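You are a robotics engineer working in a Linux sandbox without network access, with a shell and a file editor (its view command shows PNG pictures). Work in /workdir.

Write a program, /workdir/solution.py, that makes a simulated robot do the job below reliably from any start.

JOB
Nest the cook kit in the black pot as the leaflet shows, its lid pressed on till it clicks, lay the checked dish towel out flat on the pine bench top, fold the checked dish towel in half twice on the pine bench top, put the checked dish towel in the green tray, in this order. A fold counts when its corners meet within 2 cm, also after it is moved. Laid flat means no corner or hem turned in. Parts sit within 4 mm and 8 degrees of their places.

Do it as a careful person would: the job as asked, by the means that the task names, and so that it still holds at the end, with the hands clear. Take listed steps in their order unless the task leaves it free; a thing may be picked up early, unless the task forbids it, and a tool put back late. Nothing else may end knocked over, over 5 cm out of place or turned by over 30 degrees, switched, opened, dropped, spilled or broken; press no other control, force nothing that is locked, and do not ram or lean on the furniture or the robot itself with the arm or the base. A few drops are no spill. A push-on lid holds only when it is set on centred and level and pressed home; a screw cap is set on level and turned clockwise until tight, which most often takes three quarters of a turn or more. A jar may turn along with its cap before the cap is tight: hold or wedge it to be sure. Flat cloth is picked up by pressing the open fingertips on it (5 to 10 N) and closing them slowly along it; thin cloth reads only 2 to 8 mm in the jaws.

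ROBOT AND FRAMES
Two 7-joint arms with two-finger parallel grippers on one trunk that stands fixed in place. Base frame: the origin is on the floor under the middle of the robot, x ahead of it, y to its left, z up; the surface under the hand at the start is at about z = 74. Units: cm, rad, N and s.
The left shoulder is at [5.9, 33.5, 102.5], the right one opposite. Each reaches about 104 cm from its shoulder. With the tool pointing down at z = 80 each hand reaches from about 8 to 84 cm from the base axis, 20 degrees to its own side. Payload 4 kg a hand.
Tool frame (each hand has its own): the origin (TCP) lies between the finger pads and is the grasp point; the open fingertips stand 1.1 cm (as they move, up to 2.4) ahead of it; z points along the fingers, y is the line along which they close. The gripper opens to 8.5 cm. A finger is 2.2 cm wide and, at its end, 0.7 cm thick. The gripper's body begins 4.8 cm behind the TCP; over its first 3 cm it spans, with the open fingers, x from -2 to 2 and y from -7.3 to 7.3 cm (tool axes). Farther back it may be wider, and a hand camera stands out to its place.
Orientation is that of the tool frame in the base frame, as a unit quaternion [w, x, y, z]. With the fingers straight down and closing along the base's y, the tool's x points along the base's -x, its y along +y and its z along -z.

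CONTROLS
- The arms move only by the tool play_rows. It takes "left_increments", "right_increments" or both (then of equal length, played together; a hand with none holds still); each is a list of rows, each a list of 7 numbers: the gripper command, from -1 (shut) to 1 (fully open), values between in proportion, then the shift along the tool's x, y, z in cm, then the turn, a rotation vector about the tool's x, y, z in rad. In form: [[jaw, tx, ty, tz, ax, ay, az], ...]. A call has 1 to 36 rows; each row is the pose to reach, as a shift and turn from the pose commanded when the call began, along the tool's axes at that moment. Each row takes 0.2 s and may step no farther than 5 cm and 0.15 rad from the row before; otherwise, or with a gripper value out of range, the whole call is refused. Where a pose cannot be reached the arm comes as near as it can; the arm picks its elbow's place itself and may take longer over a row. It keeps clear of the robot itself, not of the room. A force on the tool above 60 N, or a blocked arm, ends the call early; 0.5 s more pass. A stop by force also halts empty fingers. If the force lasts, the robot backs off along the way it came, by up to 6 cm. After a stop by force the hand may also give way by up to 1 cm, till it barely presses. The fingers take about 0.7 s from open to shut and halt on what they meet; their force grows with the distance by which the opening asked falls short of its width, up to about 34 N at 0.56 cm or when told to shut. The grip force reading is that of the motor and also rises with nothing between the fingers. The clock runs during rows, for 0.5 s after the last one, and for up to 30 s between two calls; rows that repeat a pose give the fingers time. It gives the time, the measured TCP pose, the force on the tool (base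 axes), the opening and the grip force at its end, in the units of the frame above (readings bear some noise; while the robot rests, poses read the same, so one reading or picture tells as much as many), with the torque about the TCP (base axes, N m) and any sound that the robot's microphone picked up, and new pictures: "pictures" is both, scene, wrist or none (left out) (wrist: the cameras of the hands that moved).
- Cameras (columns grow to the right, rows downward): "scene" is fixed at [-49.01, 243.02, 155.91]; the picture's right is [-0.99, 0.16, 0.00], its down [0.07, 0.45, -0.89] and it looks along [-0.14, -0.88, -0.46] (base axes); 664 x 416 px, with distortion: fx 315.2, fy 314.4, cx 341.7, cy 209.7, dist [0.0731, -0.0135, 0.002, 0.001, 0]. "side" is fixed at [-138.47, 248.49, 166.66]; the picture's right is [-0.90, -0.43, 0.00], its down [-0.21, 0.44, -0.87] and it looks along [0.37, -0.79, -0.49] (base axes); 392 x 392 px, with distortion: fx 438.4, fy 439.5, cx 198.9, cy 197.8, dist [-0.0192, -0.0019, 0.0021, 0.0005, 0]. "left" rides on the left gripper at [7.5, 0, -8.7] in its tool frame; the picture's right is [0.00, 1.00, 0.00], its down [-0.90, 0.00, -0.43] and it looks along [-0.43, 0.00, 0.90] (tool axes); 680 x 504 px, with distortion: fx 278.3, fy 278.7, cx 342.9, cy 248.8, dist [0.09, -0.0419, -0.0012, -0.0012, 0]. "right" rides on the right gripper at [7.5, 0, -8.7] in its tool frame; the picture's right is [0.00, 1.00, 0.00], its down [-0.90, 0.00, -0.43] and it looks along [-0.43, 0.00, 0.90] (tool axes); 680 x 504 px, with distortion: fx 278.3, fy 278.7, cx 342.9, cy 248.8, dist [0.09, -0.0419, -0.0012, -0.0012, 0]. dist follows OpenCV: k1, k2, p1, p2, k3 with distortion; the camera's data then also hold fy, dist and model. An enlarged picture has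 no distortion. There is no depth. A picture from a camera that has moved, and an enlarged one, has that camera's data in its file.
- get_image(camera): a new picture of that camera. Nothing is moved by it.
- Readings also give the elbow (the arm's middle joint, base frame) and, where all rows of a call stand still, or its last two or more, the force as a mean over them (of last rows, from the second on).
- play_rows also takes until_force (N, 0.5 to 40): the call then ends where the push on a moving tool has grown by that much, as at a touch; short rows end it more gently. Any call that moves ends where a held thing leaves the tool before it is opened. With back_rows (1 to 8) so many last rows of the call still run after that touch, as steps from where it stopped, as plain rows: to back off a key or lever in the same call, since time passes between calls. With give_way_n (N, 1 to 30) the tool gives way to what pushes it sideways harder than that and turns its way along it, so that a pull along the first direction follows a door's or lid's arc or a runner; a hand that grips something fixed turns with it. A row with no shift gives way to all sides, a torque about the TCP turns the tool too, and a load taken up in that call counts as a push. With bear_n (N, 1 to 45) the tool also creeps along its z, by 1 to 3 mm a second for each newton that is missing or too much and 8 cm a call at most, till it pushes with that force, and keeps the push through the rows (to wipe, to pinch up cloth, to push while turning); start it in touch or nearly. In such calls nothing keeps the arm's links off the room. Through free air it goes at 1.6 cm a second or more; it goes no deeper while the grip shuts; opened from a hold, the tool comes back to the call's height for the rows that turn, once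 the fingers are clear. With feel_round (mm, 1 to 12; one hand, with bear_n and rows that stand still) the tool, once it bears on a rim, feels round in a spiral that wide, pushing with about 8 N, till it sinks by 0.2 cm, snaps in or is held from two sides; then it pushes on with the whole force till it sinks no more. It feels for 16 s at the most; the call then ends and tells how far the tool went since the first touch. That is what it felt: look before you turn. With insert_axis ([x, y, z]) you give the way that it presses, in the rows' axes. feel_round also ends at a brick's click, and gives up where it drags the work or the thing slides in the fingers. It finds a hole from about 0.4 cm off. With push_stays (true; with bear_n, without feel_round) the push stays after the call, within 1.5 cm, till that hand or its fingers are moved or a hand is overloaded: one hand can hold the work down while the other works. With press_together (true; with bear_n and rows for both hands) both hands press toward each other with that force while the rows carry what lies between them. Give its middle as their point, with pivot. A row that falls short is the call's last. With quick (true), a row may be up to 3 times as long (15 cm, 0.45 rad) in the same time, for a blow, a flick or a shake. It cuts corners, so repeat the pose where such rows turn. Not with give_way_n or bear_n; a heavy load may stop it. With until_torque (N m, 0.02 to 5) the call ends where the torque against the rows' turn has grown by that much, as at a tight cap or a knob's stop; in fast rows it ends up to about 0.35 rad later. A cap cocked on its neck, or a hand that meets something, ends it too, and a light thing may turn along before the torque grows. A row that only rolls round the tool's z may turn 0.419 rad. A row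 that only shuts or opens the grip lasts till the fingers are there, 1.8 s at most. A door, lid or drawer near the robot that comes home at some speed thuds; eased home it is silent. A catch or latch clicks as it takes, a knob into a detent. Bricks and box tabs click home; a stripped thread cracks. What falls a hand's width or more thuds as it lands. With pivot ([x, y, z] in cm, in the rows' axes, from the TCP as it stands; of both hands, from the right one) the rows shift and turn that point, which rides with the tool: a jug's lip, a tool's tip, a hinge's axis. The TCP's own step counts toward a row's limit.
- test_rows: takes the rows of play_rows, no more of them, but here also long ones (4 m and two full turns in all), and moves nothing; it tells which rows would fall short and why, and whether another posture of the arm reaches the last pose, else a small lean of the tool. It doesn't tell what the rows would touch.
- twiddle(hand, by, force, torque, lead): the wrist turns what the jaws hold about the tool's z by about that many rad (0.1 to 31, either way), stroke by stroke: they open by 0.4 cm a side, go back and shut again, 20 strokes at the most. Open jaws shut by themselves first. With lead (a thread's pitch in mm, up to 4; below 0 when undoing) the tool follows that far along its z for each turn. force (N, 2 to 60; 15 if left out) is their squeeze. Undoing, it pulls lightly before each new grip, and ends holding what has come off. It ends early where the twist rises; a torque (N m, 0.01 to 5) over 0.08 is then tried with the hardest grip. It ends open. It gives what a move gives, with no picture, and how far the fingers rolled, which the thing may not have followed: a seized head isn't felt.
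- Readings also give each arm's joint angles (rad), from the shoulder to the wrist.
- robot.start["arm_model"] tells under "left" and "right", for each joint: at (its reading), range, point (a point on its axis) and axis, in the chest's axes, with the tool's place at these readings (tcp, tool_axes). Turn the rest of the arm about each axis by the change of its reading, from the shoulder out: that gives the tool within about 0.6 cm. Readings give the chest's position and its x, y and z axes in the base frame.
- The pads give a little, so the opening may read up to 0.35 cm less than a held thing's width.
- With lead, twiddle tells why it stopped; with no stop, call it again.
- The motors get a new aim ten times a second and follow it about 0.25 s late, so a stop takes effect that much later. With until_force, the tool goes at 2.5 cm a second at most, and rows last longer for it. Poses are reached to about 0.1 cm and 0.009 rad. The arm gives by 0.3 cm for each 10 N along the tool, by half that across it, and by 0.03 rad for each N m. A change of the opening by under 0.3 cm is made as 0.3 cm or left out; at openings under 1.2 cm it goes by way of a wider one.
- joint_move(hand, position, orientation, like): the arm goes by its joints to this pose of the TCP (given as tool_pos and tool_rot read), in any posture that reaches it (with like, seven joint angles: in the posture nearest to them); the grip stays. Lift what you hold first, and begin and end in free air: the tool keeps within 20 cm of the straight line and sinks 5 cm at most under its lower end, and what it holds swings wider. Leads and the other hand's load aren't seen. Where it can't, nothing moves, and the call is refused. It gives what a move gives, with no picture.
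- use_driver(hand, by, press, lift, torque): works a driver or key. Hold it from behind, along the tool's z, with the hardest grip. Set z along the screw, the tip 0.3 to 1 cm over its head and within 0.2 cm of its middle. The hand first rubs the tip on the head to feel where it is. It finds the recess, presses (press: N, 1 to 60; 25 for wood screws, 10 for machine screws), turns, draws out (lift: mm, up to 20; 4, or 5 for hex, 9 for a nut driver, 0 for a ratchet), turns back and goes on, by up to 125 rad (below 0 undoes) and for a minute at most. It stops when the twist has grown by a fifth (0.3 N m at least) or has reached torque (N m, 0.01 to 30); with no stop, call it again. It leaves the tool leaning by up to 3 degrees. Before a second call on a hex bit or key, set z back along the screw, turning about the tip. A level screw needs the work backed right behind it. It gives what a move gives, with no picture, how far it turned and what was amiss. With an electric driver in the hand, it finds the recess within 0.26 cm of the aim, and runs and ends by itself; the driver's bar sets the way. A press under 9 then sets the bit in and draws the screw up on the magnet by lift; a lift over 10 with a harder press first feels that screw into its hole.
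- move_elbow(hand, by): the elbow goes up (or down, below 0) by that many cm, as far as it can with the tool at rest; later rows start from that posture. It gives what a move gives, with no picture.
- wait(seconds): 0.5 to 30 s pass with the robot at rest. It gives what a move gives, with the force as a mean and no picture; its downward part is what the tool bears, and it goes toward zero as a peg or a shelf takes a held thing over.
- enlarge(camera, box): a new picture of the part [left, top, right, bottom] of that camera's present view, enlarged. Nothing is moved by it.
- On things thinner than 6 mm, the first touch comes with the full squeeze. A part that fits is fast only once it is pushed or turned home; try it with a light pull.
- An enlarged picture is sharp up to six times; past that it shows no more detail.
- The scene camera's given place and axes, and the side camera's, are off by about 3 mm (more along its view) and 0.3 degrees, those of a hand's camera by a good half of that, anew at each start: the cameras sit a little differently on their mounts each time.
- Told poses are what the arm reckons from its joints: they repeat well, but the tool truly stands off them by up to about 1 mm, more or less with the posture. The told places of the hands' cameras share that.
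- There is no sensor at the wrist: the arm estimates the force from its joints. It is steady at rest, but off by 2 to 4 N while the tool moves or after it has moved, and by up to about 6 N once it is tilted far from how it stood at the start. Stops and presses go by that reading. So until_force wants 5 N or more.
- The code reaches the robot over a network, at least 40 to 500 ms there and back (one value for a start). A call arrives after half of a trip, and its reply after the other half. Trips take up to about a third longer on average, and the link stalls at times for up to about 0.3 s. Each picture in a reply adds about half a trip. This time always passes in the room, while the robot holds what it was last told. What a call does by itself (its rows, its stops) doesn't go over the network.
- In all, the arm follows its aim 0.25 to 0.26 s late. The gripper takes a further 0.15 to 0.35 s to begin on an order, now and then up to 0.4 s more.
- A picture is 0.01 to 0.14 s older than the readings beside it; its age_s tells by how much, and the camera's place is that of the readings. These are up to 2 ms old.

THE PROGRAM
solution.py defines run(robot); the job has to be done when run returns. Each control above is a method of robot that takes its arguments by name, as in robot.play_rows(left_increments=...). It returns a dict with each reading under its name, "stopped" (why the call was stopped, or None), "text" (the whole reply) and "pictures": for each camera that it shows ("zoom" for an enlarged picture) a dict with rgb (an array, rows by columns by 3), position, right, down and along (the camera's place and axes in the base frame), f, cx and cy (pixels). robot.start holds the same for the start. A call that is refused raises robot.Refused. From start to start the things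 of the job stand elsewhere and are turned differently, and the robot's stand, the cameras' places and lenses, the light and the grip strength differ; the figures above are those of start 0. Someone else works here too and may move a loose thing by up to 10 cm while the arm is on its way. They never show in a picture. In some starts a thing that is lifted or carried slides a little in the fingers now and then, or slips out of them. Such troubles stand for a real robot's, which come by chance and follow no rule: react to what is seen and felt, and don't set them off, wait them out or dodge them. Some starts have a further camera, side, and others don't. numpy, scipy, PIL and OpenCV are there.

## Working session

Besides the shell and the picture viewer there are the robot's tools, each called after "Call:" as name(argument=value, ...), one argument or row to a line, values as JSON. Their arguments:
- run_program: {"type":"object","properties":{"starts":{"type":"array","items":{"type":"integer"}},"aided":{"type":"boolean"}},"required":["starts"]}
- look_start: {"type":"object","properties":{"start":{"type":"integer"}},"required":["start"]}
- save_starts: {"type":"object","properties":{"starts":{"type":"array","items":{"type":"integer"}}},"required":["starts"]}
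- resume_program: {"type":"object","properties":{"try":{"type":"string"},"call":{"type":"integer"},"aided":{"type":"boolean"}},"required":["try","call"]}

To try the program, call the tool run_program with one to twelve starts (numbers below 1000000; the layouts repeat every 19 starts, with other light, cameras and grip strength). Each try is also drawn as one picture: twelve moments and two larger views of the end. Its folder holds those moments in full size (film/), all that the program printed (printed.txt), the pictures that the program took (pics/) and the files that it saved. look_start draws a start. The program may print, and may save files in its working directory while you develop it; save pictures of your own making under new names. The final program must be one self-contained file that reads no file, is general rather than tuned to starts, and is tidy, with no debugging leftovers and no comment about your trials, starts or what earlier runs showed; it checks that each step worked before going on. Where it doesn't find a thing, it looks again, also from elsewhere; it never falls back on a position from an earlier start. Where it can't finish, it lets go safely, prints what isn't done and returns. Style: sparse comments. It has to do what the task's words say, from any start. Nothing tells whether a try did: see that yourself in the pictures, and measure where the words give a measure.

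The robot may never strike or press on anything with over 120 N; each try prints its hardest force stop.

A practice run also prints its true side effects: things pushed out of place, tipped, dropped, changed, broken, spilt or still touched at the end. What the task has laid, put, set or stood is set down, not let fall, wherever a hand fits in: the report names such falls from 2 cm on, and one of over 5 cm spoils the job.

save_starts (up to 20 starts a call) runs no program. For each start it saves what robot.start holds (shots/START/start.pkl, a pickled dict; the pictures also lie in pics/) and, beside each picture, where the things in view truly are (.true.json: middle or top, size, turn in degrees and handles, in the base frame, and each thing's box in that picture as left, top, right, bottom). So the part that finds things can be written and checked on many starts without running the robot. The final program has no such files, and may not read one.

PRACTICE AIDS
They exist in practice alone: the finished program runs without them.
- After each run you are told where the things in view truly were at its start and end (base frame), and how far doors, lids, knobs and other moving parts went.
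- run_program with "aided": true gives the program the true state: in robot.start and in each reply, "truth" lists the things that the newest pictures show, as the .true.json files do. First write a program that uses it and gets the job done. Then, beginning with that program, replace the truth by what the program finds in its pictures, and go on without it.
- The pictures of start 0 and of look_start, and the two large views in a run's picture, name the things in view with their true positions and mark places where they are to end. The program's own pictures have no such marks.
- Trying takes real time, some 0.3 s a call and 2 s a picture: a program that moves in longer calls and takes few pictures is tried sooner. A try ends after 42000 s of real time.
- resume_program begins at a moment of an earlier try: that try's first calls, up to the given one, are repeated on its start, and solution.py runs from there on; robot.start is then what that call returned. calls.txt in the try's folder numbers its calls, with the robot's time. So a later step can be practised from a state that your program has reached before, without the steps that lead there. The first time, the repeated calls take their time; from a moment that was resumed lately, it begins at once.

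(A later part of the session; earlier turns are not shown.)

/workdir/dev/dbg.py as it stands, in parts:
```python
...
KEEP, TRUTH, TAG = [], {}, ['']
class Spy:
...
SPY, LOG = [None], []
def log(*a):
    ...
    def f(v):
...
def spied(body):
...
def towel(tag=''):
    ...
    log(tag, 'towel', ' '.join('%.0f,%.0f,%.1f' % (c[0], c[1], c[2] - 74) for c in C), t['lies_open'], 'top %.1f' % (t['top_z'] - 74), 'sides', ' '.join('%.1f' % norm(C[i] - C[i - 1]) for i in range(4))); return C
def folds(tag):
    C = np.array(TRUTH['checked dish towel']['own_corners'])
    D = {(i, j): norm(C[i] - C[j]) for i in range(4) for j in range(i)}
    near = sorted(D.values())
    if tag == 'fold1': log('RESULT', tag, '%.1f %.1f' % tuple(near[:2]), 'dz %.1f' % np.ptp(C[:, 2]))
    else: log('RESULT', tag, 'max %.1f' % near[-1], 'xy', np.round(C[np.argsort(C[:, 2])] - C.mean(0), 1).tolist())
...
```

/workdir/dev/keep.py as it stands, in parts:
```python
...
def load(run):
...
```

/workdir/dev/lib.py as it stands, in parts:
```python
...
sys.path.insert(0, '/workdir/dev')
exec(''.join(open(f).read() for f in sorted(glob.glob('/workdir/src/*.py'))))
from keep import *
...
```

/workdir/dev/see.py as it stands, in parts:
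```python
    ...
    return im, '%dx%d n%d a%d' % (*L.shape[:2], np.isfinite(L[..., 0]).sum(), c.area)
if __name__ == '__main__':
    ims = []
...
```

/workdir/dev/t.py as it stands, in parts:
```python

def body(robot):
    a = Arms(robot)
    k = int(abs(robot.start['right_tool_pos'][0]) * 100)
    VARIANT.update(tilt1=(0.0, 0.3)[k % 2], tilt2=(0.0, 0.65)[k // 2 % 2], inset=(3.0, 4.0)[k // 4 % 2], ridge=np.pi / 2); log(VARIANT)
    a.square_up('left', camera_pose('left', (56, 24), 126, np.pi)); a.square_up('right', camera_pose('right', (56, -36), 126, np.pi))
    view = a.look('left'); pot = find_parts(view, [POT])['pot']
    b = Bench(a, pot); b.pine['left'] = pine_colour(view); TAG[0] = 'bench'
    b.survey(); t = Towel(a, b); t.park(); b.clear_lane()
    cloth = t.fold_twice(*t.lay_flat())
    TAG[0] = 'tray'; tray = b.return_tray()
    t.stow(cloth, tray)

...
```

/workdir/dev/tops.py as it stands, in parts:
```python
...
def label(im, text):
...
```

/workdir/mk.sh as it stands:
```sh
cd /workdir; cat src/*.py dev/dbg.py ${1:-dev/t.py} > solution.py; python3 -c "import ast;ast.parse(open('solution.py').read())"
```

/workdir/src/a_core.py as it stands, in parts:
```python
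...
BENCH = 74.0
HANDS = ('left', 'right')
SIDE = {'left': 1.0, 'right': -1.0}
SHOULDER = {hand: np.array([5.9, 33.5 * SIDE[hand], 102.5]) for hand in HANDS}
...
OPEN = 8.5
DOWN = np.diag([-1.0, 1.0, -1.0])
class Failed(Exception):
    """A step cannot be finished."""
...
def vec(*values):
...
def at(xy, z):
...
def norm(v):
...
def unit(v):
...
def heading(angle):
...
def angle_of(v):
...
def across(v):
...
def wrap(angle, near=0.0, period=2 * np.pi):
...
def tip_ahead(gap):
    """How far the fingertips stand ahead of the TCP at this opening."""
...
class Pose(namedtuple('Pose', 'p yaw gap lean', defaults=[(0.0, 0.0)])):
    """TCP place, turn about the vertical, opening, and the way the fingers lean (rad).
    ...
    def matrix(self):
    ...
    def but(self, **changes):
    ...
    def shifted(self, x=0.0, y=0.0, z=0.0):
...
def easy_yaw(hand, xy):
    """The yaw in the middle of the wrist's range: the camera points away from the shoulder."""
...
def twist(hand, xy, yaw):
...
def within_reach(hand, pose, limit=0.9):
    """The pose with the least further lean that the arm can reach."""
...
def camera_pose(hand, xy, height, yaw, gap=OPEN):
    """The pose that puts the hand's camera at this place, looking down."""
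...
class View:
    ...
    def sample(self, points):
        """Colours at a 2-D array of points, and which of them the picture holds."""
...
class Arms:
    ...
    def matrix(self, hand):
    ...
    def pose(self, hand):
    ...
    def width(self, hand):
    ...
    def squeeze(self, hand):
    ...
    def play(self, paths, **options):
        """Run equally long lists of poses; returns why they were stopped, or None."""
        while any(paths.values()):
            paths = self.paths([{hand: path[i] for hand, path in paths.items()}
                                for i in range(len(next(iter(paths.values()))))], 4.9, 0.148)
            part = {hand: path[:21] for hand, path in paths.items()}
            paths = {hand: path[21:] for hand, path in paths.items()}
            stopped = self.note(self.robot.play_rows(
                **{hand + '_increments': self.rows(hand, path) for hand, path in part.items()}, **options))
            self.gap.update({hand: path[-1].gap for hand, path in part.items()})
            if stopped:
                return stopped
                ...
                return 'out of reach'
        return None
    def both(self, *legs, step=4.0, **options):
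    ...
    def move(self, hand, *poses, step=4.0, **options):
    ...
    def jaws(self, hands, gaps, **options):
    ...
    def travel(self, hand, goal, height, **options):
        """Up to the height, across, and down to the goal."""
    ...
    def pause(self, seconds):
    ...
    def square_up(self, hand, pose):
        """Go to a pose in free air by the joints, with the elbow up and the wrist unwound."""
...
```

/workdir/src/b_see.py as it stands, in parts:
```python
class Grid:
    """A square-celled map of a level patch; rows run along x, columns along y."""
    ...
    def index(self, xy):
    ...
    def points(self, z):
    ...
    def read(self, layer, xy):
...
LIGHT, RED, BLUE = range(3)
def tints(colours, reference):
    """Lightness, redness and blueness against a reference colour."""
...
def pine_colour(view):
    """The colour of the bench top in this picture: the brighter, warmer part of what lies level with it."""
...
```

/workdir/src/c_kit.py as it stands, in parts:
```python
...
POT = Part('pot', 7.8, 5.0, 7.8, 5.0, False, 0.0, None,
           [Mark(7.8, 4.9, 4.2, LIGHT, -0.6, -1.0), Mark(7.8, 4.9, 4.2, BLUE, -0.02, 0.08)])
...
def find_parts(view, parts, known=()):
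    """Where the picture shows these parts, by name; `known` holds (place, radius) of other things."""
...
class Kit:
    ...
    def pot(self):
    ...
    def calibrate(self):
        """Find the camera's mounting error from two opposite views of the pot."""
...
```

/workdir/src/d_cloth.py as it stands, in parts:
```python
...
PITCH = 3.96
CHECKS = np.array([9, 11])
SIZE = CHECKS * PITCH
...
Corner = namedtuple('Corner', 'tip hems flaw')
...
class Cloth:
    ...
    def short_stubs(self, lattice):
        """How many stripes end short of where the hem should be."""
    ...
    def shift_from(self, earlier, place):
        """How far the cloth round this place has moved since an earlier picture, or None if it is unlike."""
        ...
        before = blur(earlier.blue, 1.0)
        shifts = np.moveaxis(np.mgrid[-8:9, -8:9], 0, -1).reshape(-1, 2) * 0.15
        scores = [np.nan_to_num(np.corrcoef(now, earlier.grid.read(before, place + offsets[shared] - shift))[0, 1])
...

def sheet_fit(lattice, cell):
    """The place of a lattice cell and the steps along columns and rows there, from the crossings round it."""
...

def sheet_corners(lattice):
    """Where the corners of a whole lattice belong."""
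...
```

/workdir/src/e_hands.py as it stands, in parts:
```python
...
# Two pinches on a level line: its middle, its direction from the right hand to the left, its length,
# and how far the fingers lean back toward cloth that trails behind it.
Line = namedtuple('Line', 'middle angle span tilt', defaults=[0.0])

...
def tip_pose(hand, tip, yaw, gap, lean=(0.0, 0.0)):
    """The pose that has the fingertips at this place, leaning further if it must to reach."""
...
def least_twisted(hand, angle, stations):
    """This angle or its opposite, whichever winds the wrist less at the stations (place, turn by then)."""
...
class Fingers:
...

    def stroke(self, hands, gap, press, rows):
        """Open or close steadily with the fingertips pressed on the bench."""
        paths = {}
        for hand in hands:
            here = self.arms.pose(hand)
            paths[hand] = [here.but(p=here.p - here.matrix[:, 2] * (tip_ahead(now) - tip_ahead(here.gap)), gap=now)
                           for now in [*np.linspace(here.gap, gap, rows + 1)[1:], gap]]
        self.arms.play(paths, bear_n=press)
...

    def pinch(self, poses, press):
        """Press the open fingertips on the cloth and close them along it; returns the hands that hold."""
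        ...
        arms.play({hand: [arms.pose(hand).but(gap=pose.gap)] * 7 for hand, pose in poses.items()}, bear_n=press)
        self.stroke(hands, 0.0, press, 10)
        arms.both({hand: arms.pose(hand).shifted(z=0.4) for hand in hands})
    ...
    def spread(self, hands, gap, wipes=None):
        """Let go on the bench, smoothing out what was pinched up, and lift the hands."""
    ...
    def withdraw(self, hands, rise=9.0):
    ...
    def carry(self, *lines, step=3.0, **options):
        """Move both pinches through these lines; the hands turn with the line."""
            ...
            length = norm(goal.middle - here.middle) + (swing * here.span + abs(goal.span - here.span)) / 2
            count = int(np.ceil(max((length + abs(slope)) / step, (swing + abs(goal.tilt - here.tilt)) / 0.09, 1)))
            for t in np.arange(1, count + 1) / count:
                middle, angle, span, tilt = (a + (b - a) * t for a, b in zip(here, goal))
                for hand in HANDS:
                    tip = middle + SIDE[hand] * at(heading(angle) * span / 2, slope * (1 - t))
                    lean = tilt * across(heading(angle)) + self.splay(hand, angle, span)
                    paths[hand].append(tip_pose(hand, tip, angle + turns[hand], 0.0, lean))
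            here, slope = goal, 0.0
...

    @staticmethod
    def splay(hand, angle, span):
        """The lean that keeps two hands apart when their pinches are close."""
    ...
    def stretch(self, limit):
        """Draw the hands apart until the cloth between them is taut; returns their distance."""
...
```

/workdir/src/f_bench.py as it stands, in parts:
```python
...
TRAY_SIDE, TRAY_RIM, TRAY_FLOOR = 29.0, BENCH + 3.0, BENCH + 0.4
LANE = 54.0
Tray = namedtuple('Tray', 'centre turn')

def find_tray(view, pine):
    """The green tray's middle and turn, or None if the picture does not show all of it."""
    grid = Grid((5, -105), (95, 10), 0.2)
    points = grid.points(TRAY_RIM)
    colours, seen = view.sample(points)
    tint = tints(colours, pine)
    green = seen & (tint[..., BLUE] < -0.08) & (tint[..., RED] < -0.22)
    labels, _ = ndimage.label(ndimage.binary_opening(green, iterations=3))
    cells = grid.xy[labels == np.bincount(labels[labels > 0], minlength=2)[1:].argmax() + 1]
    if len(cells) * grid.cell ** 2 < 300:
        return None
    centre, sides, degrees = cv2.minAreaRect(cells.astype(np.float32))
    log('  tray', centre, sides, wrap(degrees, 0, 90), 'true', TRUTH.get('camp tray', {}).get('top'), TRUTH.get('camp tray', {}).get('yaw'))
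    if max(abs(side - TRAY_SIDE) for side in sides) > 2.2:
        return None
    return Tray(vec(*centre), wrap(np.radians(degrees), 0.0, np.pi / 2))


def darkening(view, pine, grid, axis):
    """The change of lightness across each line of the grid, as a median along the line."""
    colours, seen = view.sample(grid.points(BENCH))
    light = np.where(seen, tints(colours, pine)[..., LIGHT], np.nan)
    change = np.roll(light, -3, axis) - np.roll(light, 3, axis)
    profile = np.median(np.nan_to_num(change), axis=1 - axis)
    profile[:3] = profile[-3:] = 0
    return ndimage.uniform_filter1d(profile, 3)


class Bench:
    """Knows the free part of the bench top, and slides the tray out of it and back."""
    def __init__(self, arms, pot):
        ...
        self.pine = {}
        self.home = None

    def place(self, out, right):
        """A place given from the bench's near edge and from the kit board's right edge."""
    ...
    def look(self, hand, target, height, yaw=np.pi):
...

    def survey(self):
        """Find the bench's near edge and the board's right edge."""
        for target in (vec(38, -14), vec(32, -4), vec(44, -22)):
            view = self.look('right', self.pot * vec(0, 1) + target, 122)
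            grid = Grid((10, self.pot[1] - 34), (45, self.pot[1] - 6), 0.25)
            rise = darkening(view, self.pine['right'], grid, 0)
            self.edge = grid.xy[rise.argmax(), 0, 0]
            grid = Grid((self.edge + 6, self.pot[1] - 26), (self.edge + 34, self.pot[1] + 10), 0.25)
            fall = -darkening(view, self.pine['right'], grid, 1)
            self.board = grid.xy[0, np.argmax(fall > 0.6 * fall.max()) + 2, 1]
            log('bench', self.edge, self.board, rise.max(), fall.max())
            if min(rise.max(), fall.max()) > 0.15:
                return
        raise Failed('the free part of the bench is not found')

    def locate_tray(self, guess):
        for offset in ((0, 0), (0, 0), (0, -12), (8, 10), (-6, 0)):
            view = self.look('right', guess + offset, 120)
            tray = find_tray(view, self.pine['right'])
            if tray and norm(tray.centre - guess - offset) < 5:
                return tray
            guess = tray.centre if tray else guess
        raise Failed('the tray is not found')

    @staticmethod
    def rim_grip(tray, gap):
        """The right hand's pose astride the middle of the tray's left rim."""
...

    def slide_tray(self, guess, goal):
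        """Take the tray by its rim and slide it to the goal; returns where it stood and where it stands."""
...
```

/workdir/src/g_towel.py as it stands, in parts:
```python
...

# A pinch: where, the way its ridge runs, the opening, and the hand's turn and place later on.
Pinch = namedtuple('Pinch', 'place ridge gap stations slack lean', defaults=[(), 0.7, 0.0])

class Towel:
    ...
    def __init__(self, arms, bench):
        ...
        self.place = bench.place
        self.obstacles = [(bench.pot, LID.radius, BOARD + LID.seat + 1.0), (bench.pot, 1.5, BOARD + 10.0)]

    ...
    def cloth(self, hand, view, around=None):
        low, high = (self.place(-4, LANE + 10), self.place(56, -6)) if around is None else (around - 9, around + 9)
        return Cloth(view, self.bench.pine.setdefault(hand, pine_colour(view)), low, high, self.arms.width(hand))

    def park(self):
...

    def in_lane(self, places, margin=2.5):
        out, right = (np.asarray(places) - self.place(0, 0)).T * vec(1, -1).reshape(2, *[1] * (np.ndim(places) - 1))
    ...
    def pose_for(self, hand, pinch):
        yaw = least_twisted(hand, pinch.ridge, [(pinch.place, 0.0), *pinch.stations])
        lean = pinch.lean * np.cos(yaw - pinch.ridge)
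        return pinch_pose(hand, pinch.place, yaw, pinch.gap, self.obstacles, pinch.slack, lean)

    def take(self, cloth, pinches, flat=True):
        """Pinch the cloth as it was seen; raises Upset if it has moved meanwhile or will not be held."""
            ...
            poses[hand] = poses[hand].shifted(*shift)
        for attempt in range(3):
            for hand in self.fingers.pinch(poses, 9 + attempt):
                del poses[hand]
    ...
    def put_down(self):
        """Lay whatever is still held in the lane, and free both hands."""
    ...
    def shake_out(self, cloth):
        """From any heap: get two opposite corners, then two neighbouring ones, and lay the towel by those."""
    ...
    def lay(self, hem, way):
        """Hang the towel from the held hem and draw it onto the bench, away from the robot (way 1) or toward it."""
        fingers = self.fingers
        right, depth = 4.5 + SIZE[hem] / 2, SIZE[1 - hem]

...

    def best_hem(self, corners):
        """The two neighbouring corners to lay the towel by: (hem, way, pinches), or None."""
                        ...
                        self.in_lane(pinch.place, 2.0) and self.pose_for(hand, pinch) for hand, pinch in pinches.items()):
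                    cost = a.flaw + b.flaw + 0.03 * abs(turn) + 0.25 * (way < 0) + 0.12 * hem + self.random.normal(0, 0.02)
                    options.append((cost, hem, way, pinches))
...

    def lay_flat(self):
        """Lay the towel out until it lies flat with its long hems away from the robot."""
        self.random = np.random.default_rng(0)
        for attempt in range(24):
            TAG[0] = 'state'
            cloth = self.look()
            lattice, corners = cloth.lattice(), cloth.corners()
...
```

```bash
cd /workdir && python3 - <<'E'
import re
p='src/f_bench.py'; s=open(p).read()
a=s.index("def find_tray"); b=s.index("class Bench:")
s=s[:a]+'''def find_tray(view, pine):
    """The middle and turn of what the picture shows of the green tray, and whether that is all of it."""
    grid = Grid((5, -105), (95, 10), 0.2)
    colours, seen = view.sample(grid.points(TRAY_RIM))
    tint = tints(colours, pine)
    green = seen & (tint[..., BLUE] < -0.08) & (tint[..., RED] < -0.22)
    labels, _ = ndimage.label(ndimage.binary_opening(green, iterations=2))
    cells = grid.xy[labels == np.bincount(labels[labels > 0], minlength=2)[1:].argmax() + 1]
    if len(cells) * grid.cell ** 2 < 100:
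        return None, False
    centre, sides, degrees = cv2.minAreaRect(cells.astype(np.float32))
    log('  tray', centre, sides, wrap(degrees, 0, 90), 'true', TRUTH.get('camp tray', {}).get('top'), TRUTH.get('camp tray', {}).get('yaw'))
    tray = Tray(vec(*centre), wrap(np.radians(degrees), 0.0, np.pi / 2))
    return tray, max(abs(side - TRAY_SIDE) for side in sides) < 1.6


def brightening(view, pine, grid, axis):
    """The change of lightness across each line of the grid, as a median along the line."""
    colours, seen = view.sample(grid.points(BENCH))
    light = np.where(seen, tints(colours, pine)[..., LIGHT], np.nan)
    change = np.roll(light, -3, axis) - np.roll(light, 3, axis)
    profile = np.median(np.nan_to_num(change), axis=1 - axis)
    profile[:3] = profile[-3:] = 0
    return ndimage.uniform_filter1d(profile, 3)


'''+s[b:]
a=s.index("    def survey(self)"); b=s.index("    @staticmethod\n    def rim_grip")
s=s[:a]+'''    def survey(self):
        """Find the bench's near edge and the board's right edge."""
        for target in (vec(40, -16), vec(34, -6), vec(46, -24)):
            view = self.look('right', self.pot * vec(0, 1) + target, 126)
            grid = Grid((12, self.pot[1] - 40), (42, self.pot[1] - 4), 0.25)
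            rise = brightening(view, self.pine['right'], grid, 0)
            self.edge = grid.xy[np.flatnonzero(rise > 0.2).max(initial=3) - 3, 0, 0]
            grid = Grid((self.edge + 6, self.pot[1] - 26), (self.edge + 30, self.pot[1] + 10), 0.25)
            fall = -brightening(view, self.pine['right'], grid, 1)
            self.board = grid.xy[0, np.argmax(fall > 0.6 * fall.max()) + 3, 1]
            log('bench', self.edge, self.board, rise.max(), fall.max(), 'pot says', self.pot - vec(30.3, 6.8))
            if rise.max() > 0.2 and fall.max() > 0.13:
                return
        raise Failed('the free part of the bench is not found')

    def locate_tray(self, guess):
        for offset in ((0, 0), (0, 0), (0, 0), (0, -12), (0, 0), (6, 12), (0, 0)):
            aim = guess + offset
            tray, whole = find_tray(self.look('right', aim, 126), self.pine['right'])
            if whole and norm(tray.centre - aim) < 7:
                return tray
            guess = tray.centre if tray else guess
        raise Failed('the tray is not found')

'''+s[b:]
a=s.index("    def slide_tray")
s=s[:a]+'''    def slide_tray(self, goal):
        """Take the tray by its rim and slide it to the goal."""
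        arms = self.arms
        for _ in range(6):
            self.tray = tray = self.locate_tray(self.tray.centre)
            if norm(tray.centre - goal.centre) < 1.5 and abs(tray.turn - goal.turn) < 0.08:
                return
            grip = self.rim_grip(tray, 3.0)
            arms.travel('right', within_reach('right', grip.shifted(z=3)), 88)
            if not arms.move('right', within_reach('right', grip), step=0.5, until_force=7):
                arms.jaws(['right'], [0.0] * 2)
                log('  rim', arms.width('right'), arms.squeeze('right'))
                if 0.12 < arms.width('right') < 1.0:
                    self.home = self.home or tray
                    stages = [Tray(tray.centre + (goal.centre - tray.centre) * vec(min(2 * t, 1), t),
                                   tray.turn + (goal.turn - tray.turn) * t) for t in (0.5, 1.0)]
                    arms.move('right', *[within_reach('right', self.rim_grip(stage, 0.0)) for stage in stages], step=1.5)
                    self.tray = goal
                arms.jaws(['right'], [1.6] * 2)
            arms.move('right', within_reach('right', arms.pose('right').shifted(z=8)))
        raise Failed('the tray does not slide')

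    def bring_tray(self, right):
        """Set the tray square at the bench's edge, its left rim this far from the board."""
        self.tray = self.tray or Tray(self.place(20, 55), 0.0)
        self.slide_tray(Tray(self.place(TRAY_SIDE / 2 + 2.5, right + TRAY_SIDE / 2), 0.0))

    def return_tray(self):
        if self.home:
            self.slide_tray(self.home)
'''
s=s.replace("        self.home = None\n","        self.tray = self.home = None\n")
open(p,'w').write(s)

p='src/e_hands.py'; s=open(p).read()
s=s.replace('''# and how far the fingers lean back toward cloth that trails behind it.
Line = namedtuple('Line', 'middle angle span tilt', defaults=[0.0])''','''# and how far the hands turn outward on the way to it.
Line = namedtuple('Line', 'middle angle span toe', defaults=[0.0])''')
s=s.replace('''    def stroke(self, hands, gap, press, rows):
        """Open or close steadily with the fingertips pressed on the bench."""
        paths = {}
        for hand in hands:
            here = self.arms.pose(hand)
            paths[hand] = [here.but(p=here.p - here.matrix[:, 2] * (tip_ahead(now) - tip_ahead(here.gap)), gap=now)
                           for now in [*np.linspace(here.gap, gap, rows + 1)[1:], gap]]''','''    def stroke(self, hands, gap, press, rows, anchor=(0.0, 0.0)):
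        """Open or close steadily with the fingertips pressed on the bench; the finger toward `anchor` stays put."""
        paths = {}
        for hand in hands:
            here = self.arms.pose(hand)
            paths[hand] = [here.but(p=here.p - here.matrix[:, 2] * (tip_ahead(now) - tip_ahead(here.gap))
                                    + at(anchor, 0) * (here.gap - now) / 2, gap=now)
                           for now in [*np.linspace(here.gap, gap, rows + 1)[1:], gap]]''')
s=s.replace("def pinch(self, poses, press):","def pinch(self, poses, press, anchor):").replace("self.stroke(hands, 0.0, press, 10)","self.stroke(hands, 0.0, press, 10, anchor)")
s=s.replace("abs(goal.tilt - here.tilt)","abs(goal.toe - here.toe)").replace("middle, angle, span, tilt = (","middle, angle, span, toe = (")
s=s.replace('''                    lean = tilt * across(heading(angle)) + self.splay(hand, angle, span)
                    paths[hand].append(tip_pose(hand, tip, angle + turns[hand], 0.0, lean))''','''                    yaw = angle + turns[hand] + SIDE[hand] * toe
                    paths[hand].append(tip_pose(hand, tip, yaw, 0.0, self.splay(hand, angle, span)))''')
open(p,'w').write(s)

p='src/d_cloth.py'; s=open(p).read()
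a=s.index("        shifts = np.moveaxis(np.mgrid[-8:9"); b=s.index("def sheet_fit")
s=s[:a]+'''        best = np.zeros(2)
        for step in (0.25, 0.04):
            shifts = best + np.moveaxis(np.mgrid[-5:6, -5:6], 0, -1).reshape(-1, 2) * step
            scores = [np.nan_to_num(np.corrcoef(now, earlier.grid.read(before, place + offsets[shared] - shift))[0, 1])
                      for shift in shifts]
            best = shifts[np.argmax(scores)]
        log('  shift', best, max(scores))
        return best if max(scores) > 0.6 else None

    def outline(self):
        """The smallest rectangle round the cloth: its middle, the way of its shorter sides, and its sides."""
        middle, sides, degrees = cv2.minAreaRect(self.points.astype(np.float32))
        angle = np.radians(degrees) + np.pi / 2 * (sides[1] < sides[0])
        return vec(*middle), heading(wrap(angle, 0.0, np.pi)), np.sort(sides)


'''+s[b:]
a=s.index("def sheet_corners")
s=s[:a]+'''def sheet_corners(lattice, found):
    """The corners of a whole lattice: as found where they lie flat, else where they belong."""
    corners = []
    for signs in ((1, 1), (1, -1), (-1, 1), (-1, -1)):
        place, *steps = sheet_fit(lattice, np.where(np.array(signs) > 0, 0, CHECKS - 1))
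        hems = tuple(sign * unit(step) for sign, step in zip(signs, steps))
        missing = np.isnan(lattice[::signs[0], ::signs[1], 0][:2, :2])
        spare = Corner(place - PITCH / 2 * (hems[0] + hems[1]), hems, 0.25 + 0.06 * missing.sum())
        near = [corner for corner in found if norm(corner.tip - spare.tip) < 2 and not missing[0, 0]]
        corners.append(near[0] if near else spare)
    return corners
'''
open(p,'w').write(s)

p='src/g_towel.py'; s=open(p).read()
s=s.replace('''# A pinch: where, the way its ridge runs, the opening, and the hand's turn and place later on.
Pinch = namedtuple('Pinch', 'place ridge gap stations slack lean', defaults=[(), 0.7, 0.0])''','''# A pinch: where, the way its ridge runs, the opening, the hand's places and turns later on
# (None: the camera points against the ridge's way), how far it may turn to fit, and its lean along the ridge.
Pinch = namedtuple('Pinch', 'place ridge gap stations slack lean', defaults=[(), 0.7, 0.0])''')
s=s.replace('''        self.obstacles = [''','''        self.random = np.random.default_rng(0)
        self.calibrated = False
        self.layers = 1
        self.obstacles = [''')
s=s.replace("low, high, self.arms.width(hand))","low, high, self.arms.width(hand),\n                     BENCH + 0.25 * self.layers)")
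s=s.replace('''    def in_lane(self''','''    def calibrate(self, hand, place):
        """Find a camera's mounting error from two opposite views of the flat towel."""
        views = []
        for turn in (-np.pi / 2, np.pi / 2):
            self.arms.travel(hand, within_reach(hand, Pose(at(place, BENCH + 11), easy_yaw(hand, place) + turn, OPEN)), 85)
            views.append(self.cloth(hand, self.arms.look(hand), place))
        shift = views[1].shift_from(views[0], place)
        if shift is not None and norm(shift) < 1.2:
            self.arms.mount[hand] -= self.arms.matrix(hand).T @ at(shift / 2, 0)

    def in_lane(self''')
s=s.replace('''        yaw = least_twisted(hand, pinch.ridge, [(pinch.place, 0.0), *pinch.stations])
''','''        yaw = pinch.ridge
        if pinch.stations is not None:
            yaw = least_twisted(hand, yaw, [(pinch.place, 0.0), *pinch.stations])
''')
s=s.replace("def take(self, cloth, pinches, flat=True):","def take(self, cloth, pinches, flat=True, anchor=(0.0, 0.0)):").replace("self.fingers.pinch(poses, 9 + attempt):","self.fingers.pinch(poses, 9 + attempt, anchor):")
s=s.replace('''        for attempt in range(3):
            for hand in self.fingers.pinch''','''        aimed(poses)
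        for attempt in range(3):
            for hand in self.fingers.pinch''')
a=s.index("        right, depth = 4.5 + SIZE"); b=s.index("    def best_hem")
s=s[:a]+'''        right, depth = 5.3 + SIZE[hem] / 2, SIZE[1 - hem]

        def line(out, rise, span, toe=0.0):
            return Line(at(self.place(out, right), BENCH + rise), np.pi / 2, span, toe * way)

        fingers.carry(line(24, depth - 6, min(fingers.line().span, SIZE[hem] - 9)))
        span = fingers.stretch(SIZE[hem] - 6.3)
        style = pick('style', ['plain', 'toe', 'back'])
        log('  lay', hem, way, span, style)
        if way > 0:
            end = depth + 1 - 4.0 * (hem == 0)
            fingers.carry(line(12, depth + 2, span), line(-4, depth + 2, span), line(-4, depth - 7, span))
        else:
            end = 6.0
            fingers.carry(line(36, depth + 2, span), line(48, depth + 1, span))
            self.arms.pause(1.0)
        toe = 0.3 * (style == 'toe')
        if style == 'back':
            fingers.carry(line(end - 9 * way, 8, span), line(end + 0.5 * way, 3.5, span), line(end - 1.2 * way, 0.6, span + 0.3), step=2.0)
        else:
            fingers.carry(line(end - 11 * way, 8, span, toe), line(end - 2 * way, 2, span, toe), line(end, 0.6, span + 0.3, toe), step=2.0)
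        fingers.spread(HANDS, 4.3, {hand: ((2.5 + 0.8 * (style == 'back')) * way, 2.2 * SIDE[hand]) for hand in HANDS})
        laid(hem, way, style)

'''+s[b:]
s=s.replace("+ 0.12 * hem + self.random","- 0.03 * hem + self.random")
a=s.index("    def lay_flat(self)")
s=s[:a]+'''    def lies_flat(self, cloth, lattice, tries):
        if lattice.shape[:2] != tuple(CHECKS):
            return False
        flaws = [corner.flaw for corner in sheet_corners(lattice, cloth.corners())]
        faults = np.isnan(lattice[..., 0]).sum() + 2 * cloth.short_stubs(lattice)
        log('  faults', faults, cloth.short_stubs(lattice), flaws)
        return faults <= 3 and max(flaws) < min(0.16 + 0.01 * tries, 0.23)

    def lay_out(self, cloth, lattice, tries):
        corners = cloth.corners()
        if lattice.shape[:2] == tuple(CHECKS):
            corners = sheet_corners(lattice, corners)
        choice = self.best_hem(corners) if tries % 5 < 4 and np.isfinite(lattice[..., 0]).sum() > 50 else None
        if choice:
            self.take(cloth, choice[2])
            self.lay(*choice[:2])
        else:
            self.shake_out(cloth)

    # ------------------------------------------------------------ folding

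    def take_crease(self, cloth, ends, gap, anchor=(0.0, 0.0)):
        """Pinch the two ends of a line, both ridges along it."""
        left, right = sorted(ends, key=lambda end: -end @ heading(0.75 * np.pi))
        ridge, span = angle_of(left - right), norm(left - right)
        self.take(cloth, {hand: Pinch(end, ridge, gap, None, 0.15, float(self.fingers.splay(hand, 0.0, span)[0]))
                          for hand, end in zip(HANDS, (left, right))}, anchor=anchor)

    def draw_on(self, y, depth, edge, end):
        """Lift the held crease, and draw what hangs from it over an edge (x, z) until it lies at the end (x, z)."""
        arms, fingers = self.arms, self.fingers
        here = fingers.line()

        def line(x, z):
            return Line(vec(x, y, z), np.pi / 2, here.span)

        high = edge[1] + depth + 2
        lifted = here._replace(middle=at(here.middle, high))
        fingers.carry(lifted, line(edge[0] + 12, high), line(edge[0] - 3, high), step=2.5)
        arms.pause(0.8)
        fingers.carry(line(edge[0] - 3, high - 7), line(end[0] - 7, edge[1] + 4), line(end[0] - 1, end[1] + 1.5),
                      line(end[0], end[1] + 0.8), step=1.5)
        folds('laid')
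        arms.jaws(HANDS, [2.0] * 2)
        arms.both({hand: arms.pose(hand).shifted(x=2.6) for hand in HANDS}, step=0.7)
        fingers.withdraw(HANDS)

    def fold(self, cloth, ends, gap, y, depth, spare):
        """Fold along the line between the ends; `spare` is the length that the lower half loses in the bend."""
        along = unit(ends[0] - ends[1])
        back = across(along) * np.sign(along @ heading(0.75 * np.pi))
        self.take_crease(cloth, [end + back * spare / 2 for end in ends], gap)
        self.draw_on(y, depth, (self.bench.edge, BENCH), (self.bench.edge + depth + 6, BENCH))

    def fold_first(self, cloth, lattice):
        TAG[0] = 'fold1'
        ends = [sheet_fit(lattice, (column, 5))[0] for column in (0, 8)]
        if not self.calibrated:
            self.calibrated = True
            for hand in HANDS[::-1]:
                self.calibrate(hand, self.place(18, 26 - 12 * SIDE[hand]))
                self.fingers.withdraw([hand], 12)
                self.arms.travel(hand, within_reach(hand, Pose(at(self.place(18, 26 - 26 * SIDE[hand]), 100), np.pi, OPEN)), 96)
            log('mounts', self.arms.mount['left'], self.arms.mount['right'])
            return
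        self.fold(cloth, ends, pick('gap1', [4.0, 4.8]), min(self.bench.board - 24, -14), SIZE[1] / 2, 0.4)
        self.layers = 2

    def fold_second(self, cloth, lattice):
        TAG[0] = 'fold2'
        if lattice[4, -1, 0] < lattice[4, 0, 0]:
            lattice = lattice[:, ::-1]
        ends = [sheet_fit(lattice, (4, row))[0] for row in (0.05, 4.45)]
        self.fold(cloth, ends, pick('gap2', [5.0, 6.0]), min(self.bench.board - 14.5, -6), SIZE[0] / 2, 1.0)
        self.layers = 4

    def halved(self, cloth, lattice):
        folds('fold1'); log('  outline', cloth.outline()[2])
        return lattice.shape[0] == 9 and lattice.shape[1] in (5, 6)

    def quartered(self, cloth):
        folds('fold2'); log('  outline', cloth.outline()[2])
        return abs(cloth.outline()[2] - SIZE / 2).max() < 4

    # ------------------------------------------------------------ into the tray

    def stow(self, cloth):
        TAG[0] = 'stow'
        middle, onward, (depth, width) = cloth.outline()
        tray = self.bench.tray
        gap, inset, hold = pick('stow', [(4.0, 1.2, 1.0), (5.0, 1.8, 1.0), (4.0, 1.4, 0.0)])
        crease = middle + onward * (depth / 2 - inset)
        ends = [crease + side * across(onward) * (width / 2 - 2.2) for side in (1, -1)]
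        self.take_crease(cloth, ends, gap, -onward * hold)
        self.draw_on(tray.centre[1], depth, (tray.centre[0] - TRAY_SIDE / 2, TRAY_RIM), (tray.centre[0] + 7.0, TRAY_FLOOR))

    def run(self):
        self.park()
        self.bench.bring_tray(LANE)
        tries = 0
        for _ in range(40):
            TAG[0] = 'state'
            cloth = self.look() if self.layers == 1 else self.look(self.place(18, 22), 118)
            lattice = cloth.lattice()
            log('  sees', lattice.shape[:2], np.isfinite(lattice[..., 0]).sum())
            try:
                if self.layers == 4 and self.quartered(cloth):
                    self.bench.bring_tray(self.bench.board - cloth.points[:, 1].min() + 3.5)
                    self.stow(self.look(cloth.outline()[0], 112))
                    self.look(self.bench.tray.centre, 112); folds('stowed')
                    self.bench.return_tray()
                    self.look(self.bench.tray.centre, 112); folds('final')
                    return
                elif self.layers == 2 and self.halved(cloth, lattice):
                    self.fold_second(cloth, lattice)
                elif self.lies_flat(cloth, lattice, tries):
                    self.fold_first(cloth, lattice)
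                else:
                    self.layers = 1
                    tries += 1
                    if tries > 7: break
                    self.lay_out(cloth, lattice, tries - 1)
            except Upset as upset:
                log('UPSET', upset)
                self.put_down()
        raise Failed('the towel is not folded')
'''
open(p,'w').write(s)

p='dev/dbg.py'; s=open(p).read()
a=s.index("def folds(tag)")
s=s[:a]+'''def corners_now():
    SPY[0].get_image(camera='scene'); KEEP.pop()
    return np.array(TRUTH['checked dish towel']['own_corners'])
def folds(tag):
    C = corners_now() if tag == 'laid' else np.array(TRUTH['checked dish towel']['own_corners'])
    if np.ptp(C[:, :2], axis=0).max() > 20:
        C = C[np.argsort(-C[:, 1])]; P = [c[np.argsort(-c[:, 2])] for c in (C[:2], C[2:])]
        log('RESULT', tag, 'bottom-top L', np.round(P[0][1] - P[0][0], 1), 'R', np.round(P[1][1] - P[1][0], 1))
    else:
        C = C[np.argsort(-C[:, 2])]
        log('RESULT', tag, 'max %.1f' % max(norm((a - b)[:2]) for a in C for b in C), np.round(C[1:] - C[0], 1))
def laid(*a):
    C = corners_now(); t = TRUTH['checked dish towel']
    log('RESULT lay', *a, t['lies_open'], 'top %.1f' % (t['top_z'] - 74), ' '.join('%.1f' % norm(C[i] - C[i - 1]) for i in range(4)))
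def aimed(poses):
    if TAG[0] == 'fold1':
        C = np.array(TRUTH['checked dish towel']['own_corners'])[:, :2]
        M = [(C[i] + C[i - 1]) / 2 for i in range(4) if norm(C[i] - C[i - 1]) > 39]
        if len(M) == 2:
            tips = {h: (p.p + p.matrix[:, 2] * tip_ahead(p.gap))[:2] for h, p in poses.items()}
            n = across(unit(M[0] - M[1])); n *= np.sign(n @ across(tips['left'] - tips['right']))
            log('RESULT aim back', [(t - M[0]) @ n for t in tips.values()])
import random as _random
VARIANT = {}
def pick(name, options):
    v = _random.SystemRandom().choice(options); log('RESULT pick', name, v) if name != 'style' else 0; return v
'''
open(p,'w').write(s)
open('dev/t.py','w').write('''
def body(robot):
    a = Arms(robot)
    a.square_up('left', camera_pose('left', (56, 24), 126, np.pi)); a.square_up('right', camera_pose('right', (56, -36), 126, np.pi))
    view = a.look('left'); pot = find_parts(view, [POT])['pot']
    b = Bench(a, pot); b.pine['left'] = pine_colour(view); TAG[0] = 'bench'
    b.survey(); Towel(a, b).run()

run = spied(body)
''')
E
sh mk.sh; python3 - <<'E'
import pickle,json
S=pickle.load(open('/workdir/shots/10/start.pkl','rb'))
print(list(S)); print({k:(v if k!='rgb' else v.shape) for k,v in S['pictures']['right'].items()})
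E
sed -n 1,12p runs/037_start5/calls.txt | cut -c1-150
```

```text
['stopped', 'text', 'time', 'left_tool_pos', 'left_tool_rot', 'left_force', 'left_moment', 'left_finger_gap', 'left_grip_force', 'left_joint angles', 'left_elbow', 'right_tool_pos', 'right_tool_rot', 'right_force', 'right_moment', 'right_finger_gap', 'right_grip_force', 'right_joint angles', 'right_elbow', 'chest position', 'chest axes', 'pictures', 'arm_model']
{'position': array([ 42.02, -22.4 , 114.2 ]), 'right': array([ 1.9e-03,  1.0e+00, -6.0e-04]), 'down': array([ 0.9019, -0.0015,  0.4321]), 'along': array([ 0.4321, -0.0013, -0.9019]), 'f': 278.3, 'cx': 342.9, 'cy': 248.8, 'fy': 278.7, 'dist': array([ 0.09  , -0.0419, -0.0012, -0.0012,  0.    ]), 'model': 'radial', 'age_s': 0.037, 'rgb': (504, 680, 3)}
1 9.9 s joint_move
2 17.8 s joint_move
3 18.0 s get_image
4 21.2 s play_rows
5 21.4 s get_image
6 23.4 s play_rows
7 26.9 s play_rows
8 27.1 s get_image
9 29.9 s play_rows
10 31.8 s play_rows
11 33.5 s play_rows
12 37.0 s play_rows
```

```bash
cd /workdir && python3 - <<'E'
p='src/g_towel.py'; s=open(p).read()
s=s.replace("""self.arms.mount['right'])
            return
""","""self.arms.mount['right'])
""")
open(p,'w').write(s)
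E
cat > dev/mock.py <<'E'
"""Kinematic stand-in for the robot: mock.py E B"""
import sys, glob, pickle
exec(''.join(open(f).read() for f in sorted(glob.glob('/workdir/src/*.py'))))
E, B = float(sys.argv[1]), float(sys.argv[2]); TAG = ['']; TRUTH = {}
def log(*a):
    if len(sys.argv) > 3: print(*[np.round(v, 2) if isinstance(v, (float, np.ndarray)) else v for v in a])
towel = folds = laid = aimed = lambda *a: None
pick = lambda n, o: o[-1]
W = dict(origin=vec(E + 6, B - 45), angle=0.1, size=vec(SIZE[0], 30), tray=Tray(vec(E + 20, B - 57), 0.2), swap=False)
def render(p, M):
    ax = np.array([M @ vec(0, 1, 0), M @ unit(vec(-0.9, 0, -0.43)), M @ unit(vec(-0.43, 0, 0.9))]); o = p + M @ vec(7.5, 0, -8.7)
    v, u = np.mgrid[:504, :680]; d = np.dstack([(u - 340) / 278, (v - 250) / 278, np.ones(u.shape)]) @ ax
    P = lambda z: (o + d * ((z - o[2]) / np.minimum(d[..., 2:], -1e-3)))[..., :2]
    q = P(74); im = np.zeros((504, 680, 3)) + (70, 60, 50); im[q[..., 0] > E] = (215, 175, 125)
    im[(q[..., 1] > B) & (q[..., 0] > E + 4) & (q[..., 0] < E + 37)] = (130, 100, 80)
    t = W['tray']; r = P(77) - t.centre; im[(abs(r @ heading(t.turn)) < 14.5) & (abs(r @ across(heading(t.turn))) < 14.5)] = (75, 120, 55)
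    r = P(74.3) - W['origin']; a, b = r @ heading(W['angle']), r @ across(heading(W['angle']))
    m = (a > 0) & (b > 0) & (a < W['size'][0]) & (b < W['size'][1]); im[m] = (215, 200, 185)
    if W['swap']: a, b = b, a
    im[m & (abs(a % PITCH - PITCH / 2) < 0.58)] = (110, 135, 165); im[m & (abs(b % PITCH - PITCH / 2) < 0.58)] = (55, 85, 140)
    return dict(rgb=cv2.GaussianBlur(im, (0, 0), 0.8), position=o, right=ax[0], down=ax[1], along=ax[2], f=278., cx=340., cy=250.)
class Robot:
    def __init__(s):
        s.p = {h: vec(50, 20 * SIDE[h], 101) for h in HANDS}; s.M = {h: DOWN for h in HANDS}; s.g = {h: 8.5 for h in HANDS}; s.t = 0; s.start = s.reply(); s.worst = {}
    def reply(s, **k):
        r = dict(stopped=None, text='', **k)
        for h in HANDS:
            x, y, z, w = Rotation.from_matrix(s.M[h]).as_quat()
            r.update({h + '_tool_pos': s.p[h].copy(), h + '_tool_rot': [w, x, y, z], h + '_finger_gap': max(s.g[h], 0.3), h + '_grip_force': 30, h + '_force': [0, 0, 0]})
        return r
    def play_rows(s, **k):
        rows = {h: np.array(k[h + '_increments']) for h in HANDS if h + '_increments' in k}; p0, M0 = dict(s.p), dict(s.M)
        n = len(next(iter(rows.values()))); assert 1 <= n <= 36; s.t += 0.2 * n + 0.7
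        for i in range(n):
            for h, r in rows.items():
                p, M = p0[h] + M0[h] @ r[i, 1:4], M0[h] @ Rotation.from_rotvec(r[i, 4:]).as_matrix()
                assert norm(p - s.p[h]) <= 5 and Rotation.from_matrix(s.M[h].T @ M).magnitude() <= 0.15, (TAG, norm(p - s.p[h]), Rotation.from_matrix(s.M[h].T @ M).magnitude())
                s.p[h], s.M[h], s.g[h] = p, M, (r[i, 0] + 1) * 4.25
                d = norm(p - M[:, 2] * 31 - SHOULDER[h]); tw = twist(h, p, np.arctan2(-M[0, 1], M[1, 1]))
                w = s.worst.setdefault((TAG[0], h[0]), [99, 0, 0, 0, 99]); w[:4] = min(w[0], d), max(w[1], d), max(w[2], tw), max(w[3], np.arccos(min(1, -M[2, 2])))
            w[4] = min(w[4], *[norm(s.p['left'] - s.M['left'][:, 2] * a - s.p['right'] + s.M['right'][:, 2] * a) for a in (8, 20, 31)])
        return s.reply()
    def get_image(s, camera): return s.reply(pictures={camera: render(s.p[camera], s.M[camera])})
    def wait(s, seconds): return s.reply()
def after(cls, name, f):
    g = getattr(cls, name)
    def h(self, *a, **k): r = g(self, *a, **k); f(self, *a); return r
    setattr(cls, name, h)
after(Towel, 'lay', lambda s, *a: W.update(origin=vec(E + 3, B - 49), angle=0.0, size=SIZE, swap=False))
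def drawn(s, y, depth, edge, end):
    first = TAG[0] == 'fold1'; size = vec(SIZE[1] / 2, SIZE[0]) if first else SIZE / 2
    W.update(origin=vec(end[0] + 1 - size[0], y - size[1] / 2), size=size, swap=first)
after(Towel, 'draw_on', drawn)
g0 = Bench.rim_grip
def rg(tray, gap):
    if gap == 0: W['tray'] = tray
    return g0(tray, gap)
Bench.rim_grip = staticmethod(rg)
if __name__ == '__main__':
    r = Robot(); a = Arms(r); b = Bench(a, vec(E + 30.3, B + 6.8))
    try:
        b.survey(); Towel(a, b).run(); print('done', r.t)
    finally:
        for k, w in r.worst.items(): print(k, 'dist %.1f..%.1f twist %.2f lean %.2f apart %.1f' % tuple(w))
E
python3 dev/mock.py 22 17 v 2>&1 | cut -c1-150 | tail -70
```

```text
bench 22.25 17.3 0.9014994 0.4532822 pot says [22. 17.]
  tray (41.99176025390625, -40.026004791259766) (29.094772338867188, 29.06298828125) 11.46 true None None
  rim 0.3 30
  tray (39.29999923706055, -51.19999694824219) (28.799999237060547, 29.0) 0.0 true None None
  sees (9, 7) 63
  shift [0. 0.] 0.99
  shift [0. 0.] 1.0
  pinched l 0.30/30 r 0.30/30
  lay 0 1.0 29.34 back
  sees (9, 11) 99
  faults 0 0 [0.06637705529619514, 0.07393581741188954, 0.0602084945909976, 0.067600055405399]
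  shift [ 0.04 -0.04] 1.0
  shift [-0.04 -0.04] 1.0
mounts [ 0.03  0.   -0.  ] [ 0.03 -0.01  0.  ]
  shift [-0.04  0.04] 0.99
  shift [-0.04  0.04] 0.99
  pinched l 0.30/30 r 0.30/30
  sees (9, 5) 45
  outline [21.2 35.2]
  shift [-0.04 -0.04] 0.99
  shift [ 0.13 -0.04] 1.0
  pinched l 0.30/30 r 0.30/30
  sees (4, 5) 20
  outline [17.4 21.2]
  tray (39.29999923706055, -51.19999694824219) (28.799999237060547, 28.599998474121094) 0.0 true None None
  rim 0.3 30
  tray (39.400001525878906, -34.5) (29.0, 28.799999237060547) 0.0 true None None
  shift [ 0.04 -0.08] 0.99
  shift [ 0.04 -0.66] 0.99
  pinched l 0.30/30 r 0.30/30
  tray (39.29999923706055, -34.5) (29.0, 29.0) 0.0 true None None
  rim 0.3 30
  tray (42.012123107910156, -40.036598205566406) (29.12093734741211, 29.102561950683594) 11.48 true None None
done 258.2
('', 'r') dist 32.6..70.7 twist 2.69 lean 0.00 apart 22.5
('', 'l') dist 44.5..54.1 twist 2.73 lean 0.00 apart 22.5
('state', 'l') dist 44.5..72.6 twist 1.92 lean 0.28 apart 21.9
('state', 'r') dist 25.8..70.7 twist 2.21 lean 0.20 apart 23.4
('fold1', 'r') dist 25.7..67.2 twist 1.84 lean 0.00 apart 27.0
('fold1', 'l') dist 40.7..58.3 twist 1.57 lean 0.00 apart 38.1
('fold2', 'l') dist 32.4..56.9 twist 1.09 lean 0.20 apart 99.0
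('fold2', 'r') dist 25.6..58.4 twist 2.51 lean 0.20 apart 19.5
('stow', 'l') dist 44.3..72.1 twist 0.91 lean 0.20 apart 21.7
('stow', 'r') dist 29.9..59.0 twist 2.01 lean 0.20 apart 20.9
```

```bash
cd /workdir && python3 dev/mock.py 32 2 2>&1 | tail -12; sh mk.sh
```

```text
done 255.10000000000002
('', 'r') dist 44.1..71.2 twist 2.71 lean 0.00 apart 33.1
('', 'l') dist 53.3..54.7 twist 2.72 lean 0.00 apart 31.0
('state', 'l') dist 53.3..73.7 twist 1.49 lean 0.39 apart 21.9
('state', 'r') dist 41.4..72.6 twist 1.80 lean 0.20 apart 24.9
('fold1', 'r') dist 31.9..70.1 twist 1.57 lean 0.00 apart 27.0
('fold1', 'l') dist 50.6..72.6 twist 1.57 lean 0.00 apart 38.1
('fold2', 'l') dist 41.7..67.1 twist 1.01 lean 0.20 apart 99.0
('fold2', 'r') dist 29.3..65.1 twist 2.05 lean 0.20 apart 19.5
('stow', 'l') dist 53.3..74.2 twist 0.93 lean 0.49 apart 23.4
('stow', 'r') dist 39.2..68.8 twist 1.82 lean 0.20 apart 20.7
```

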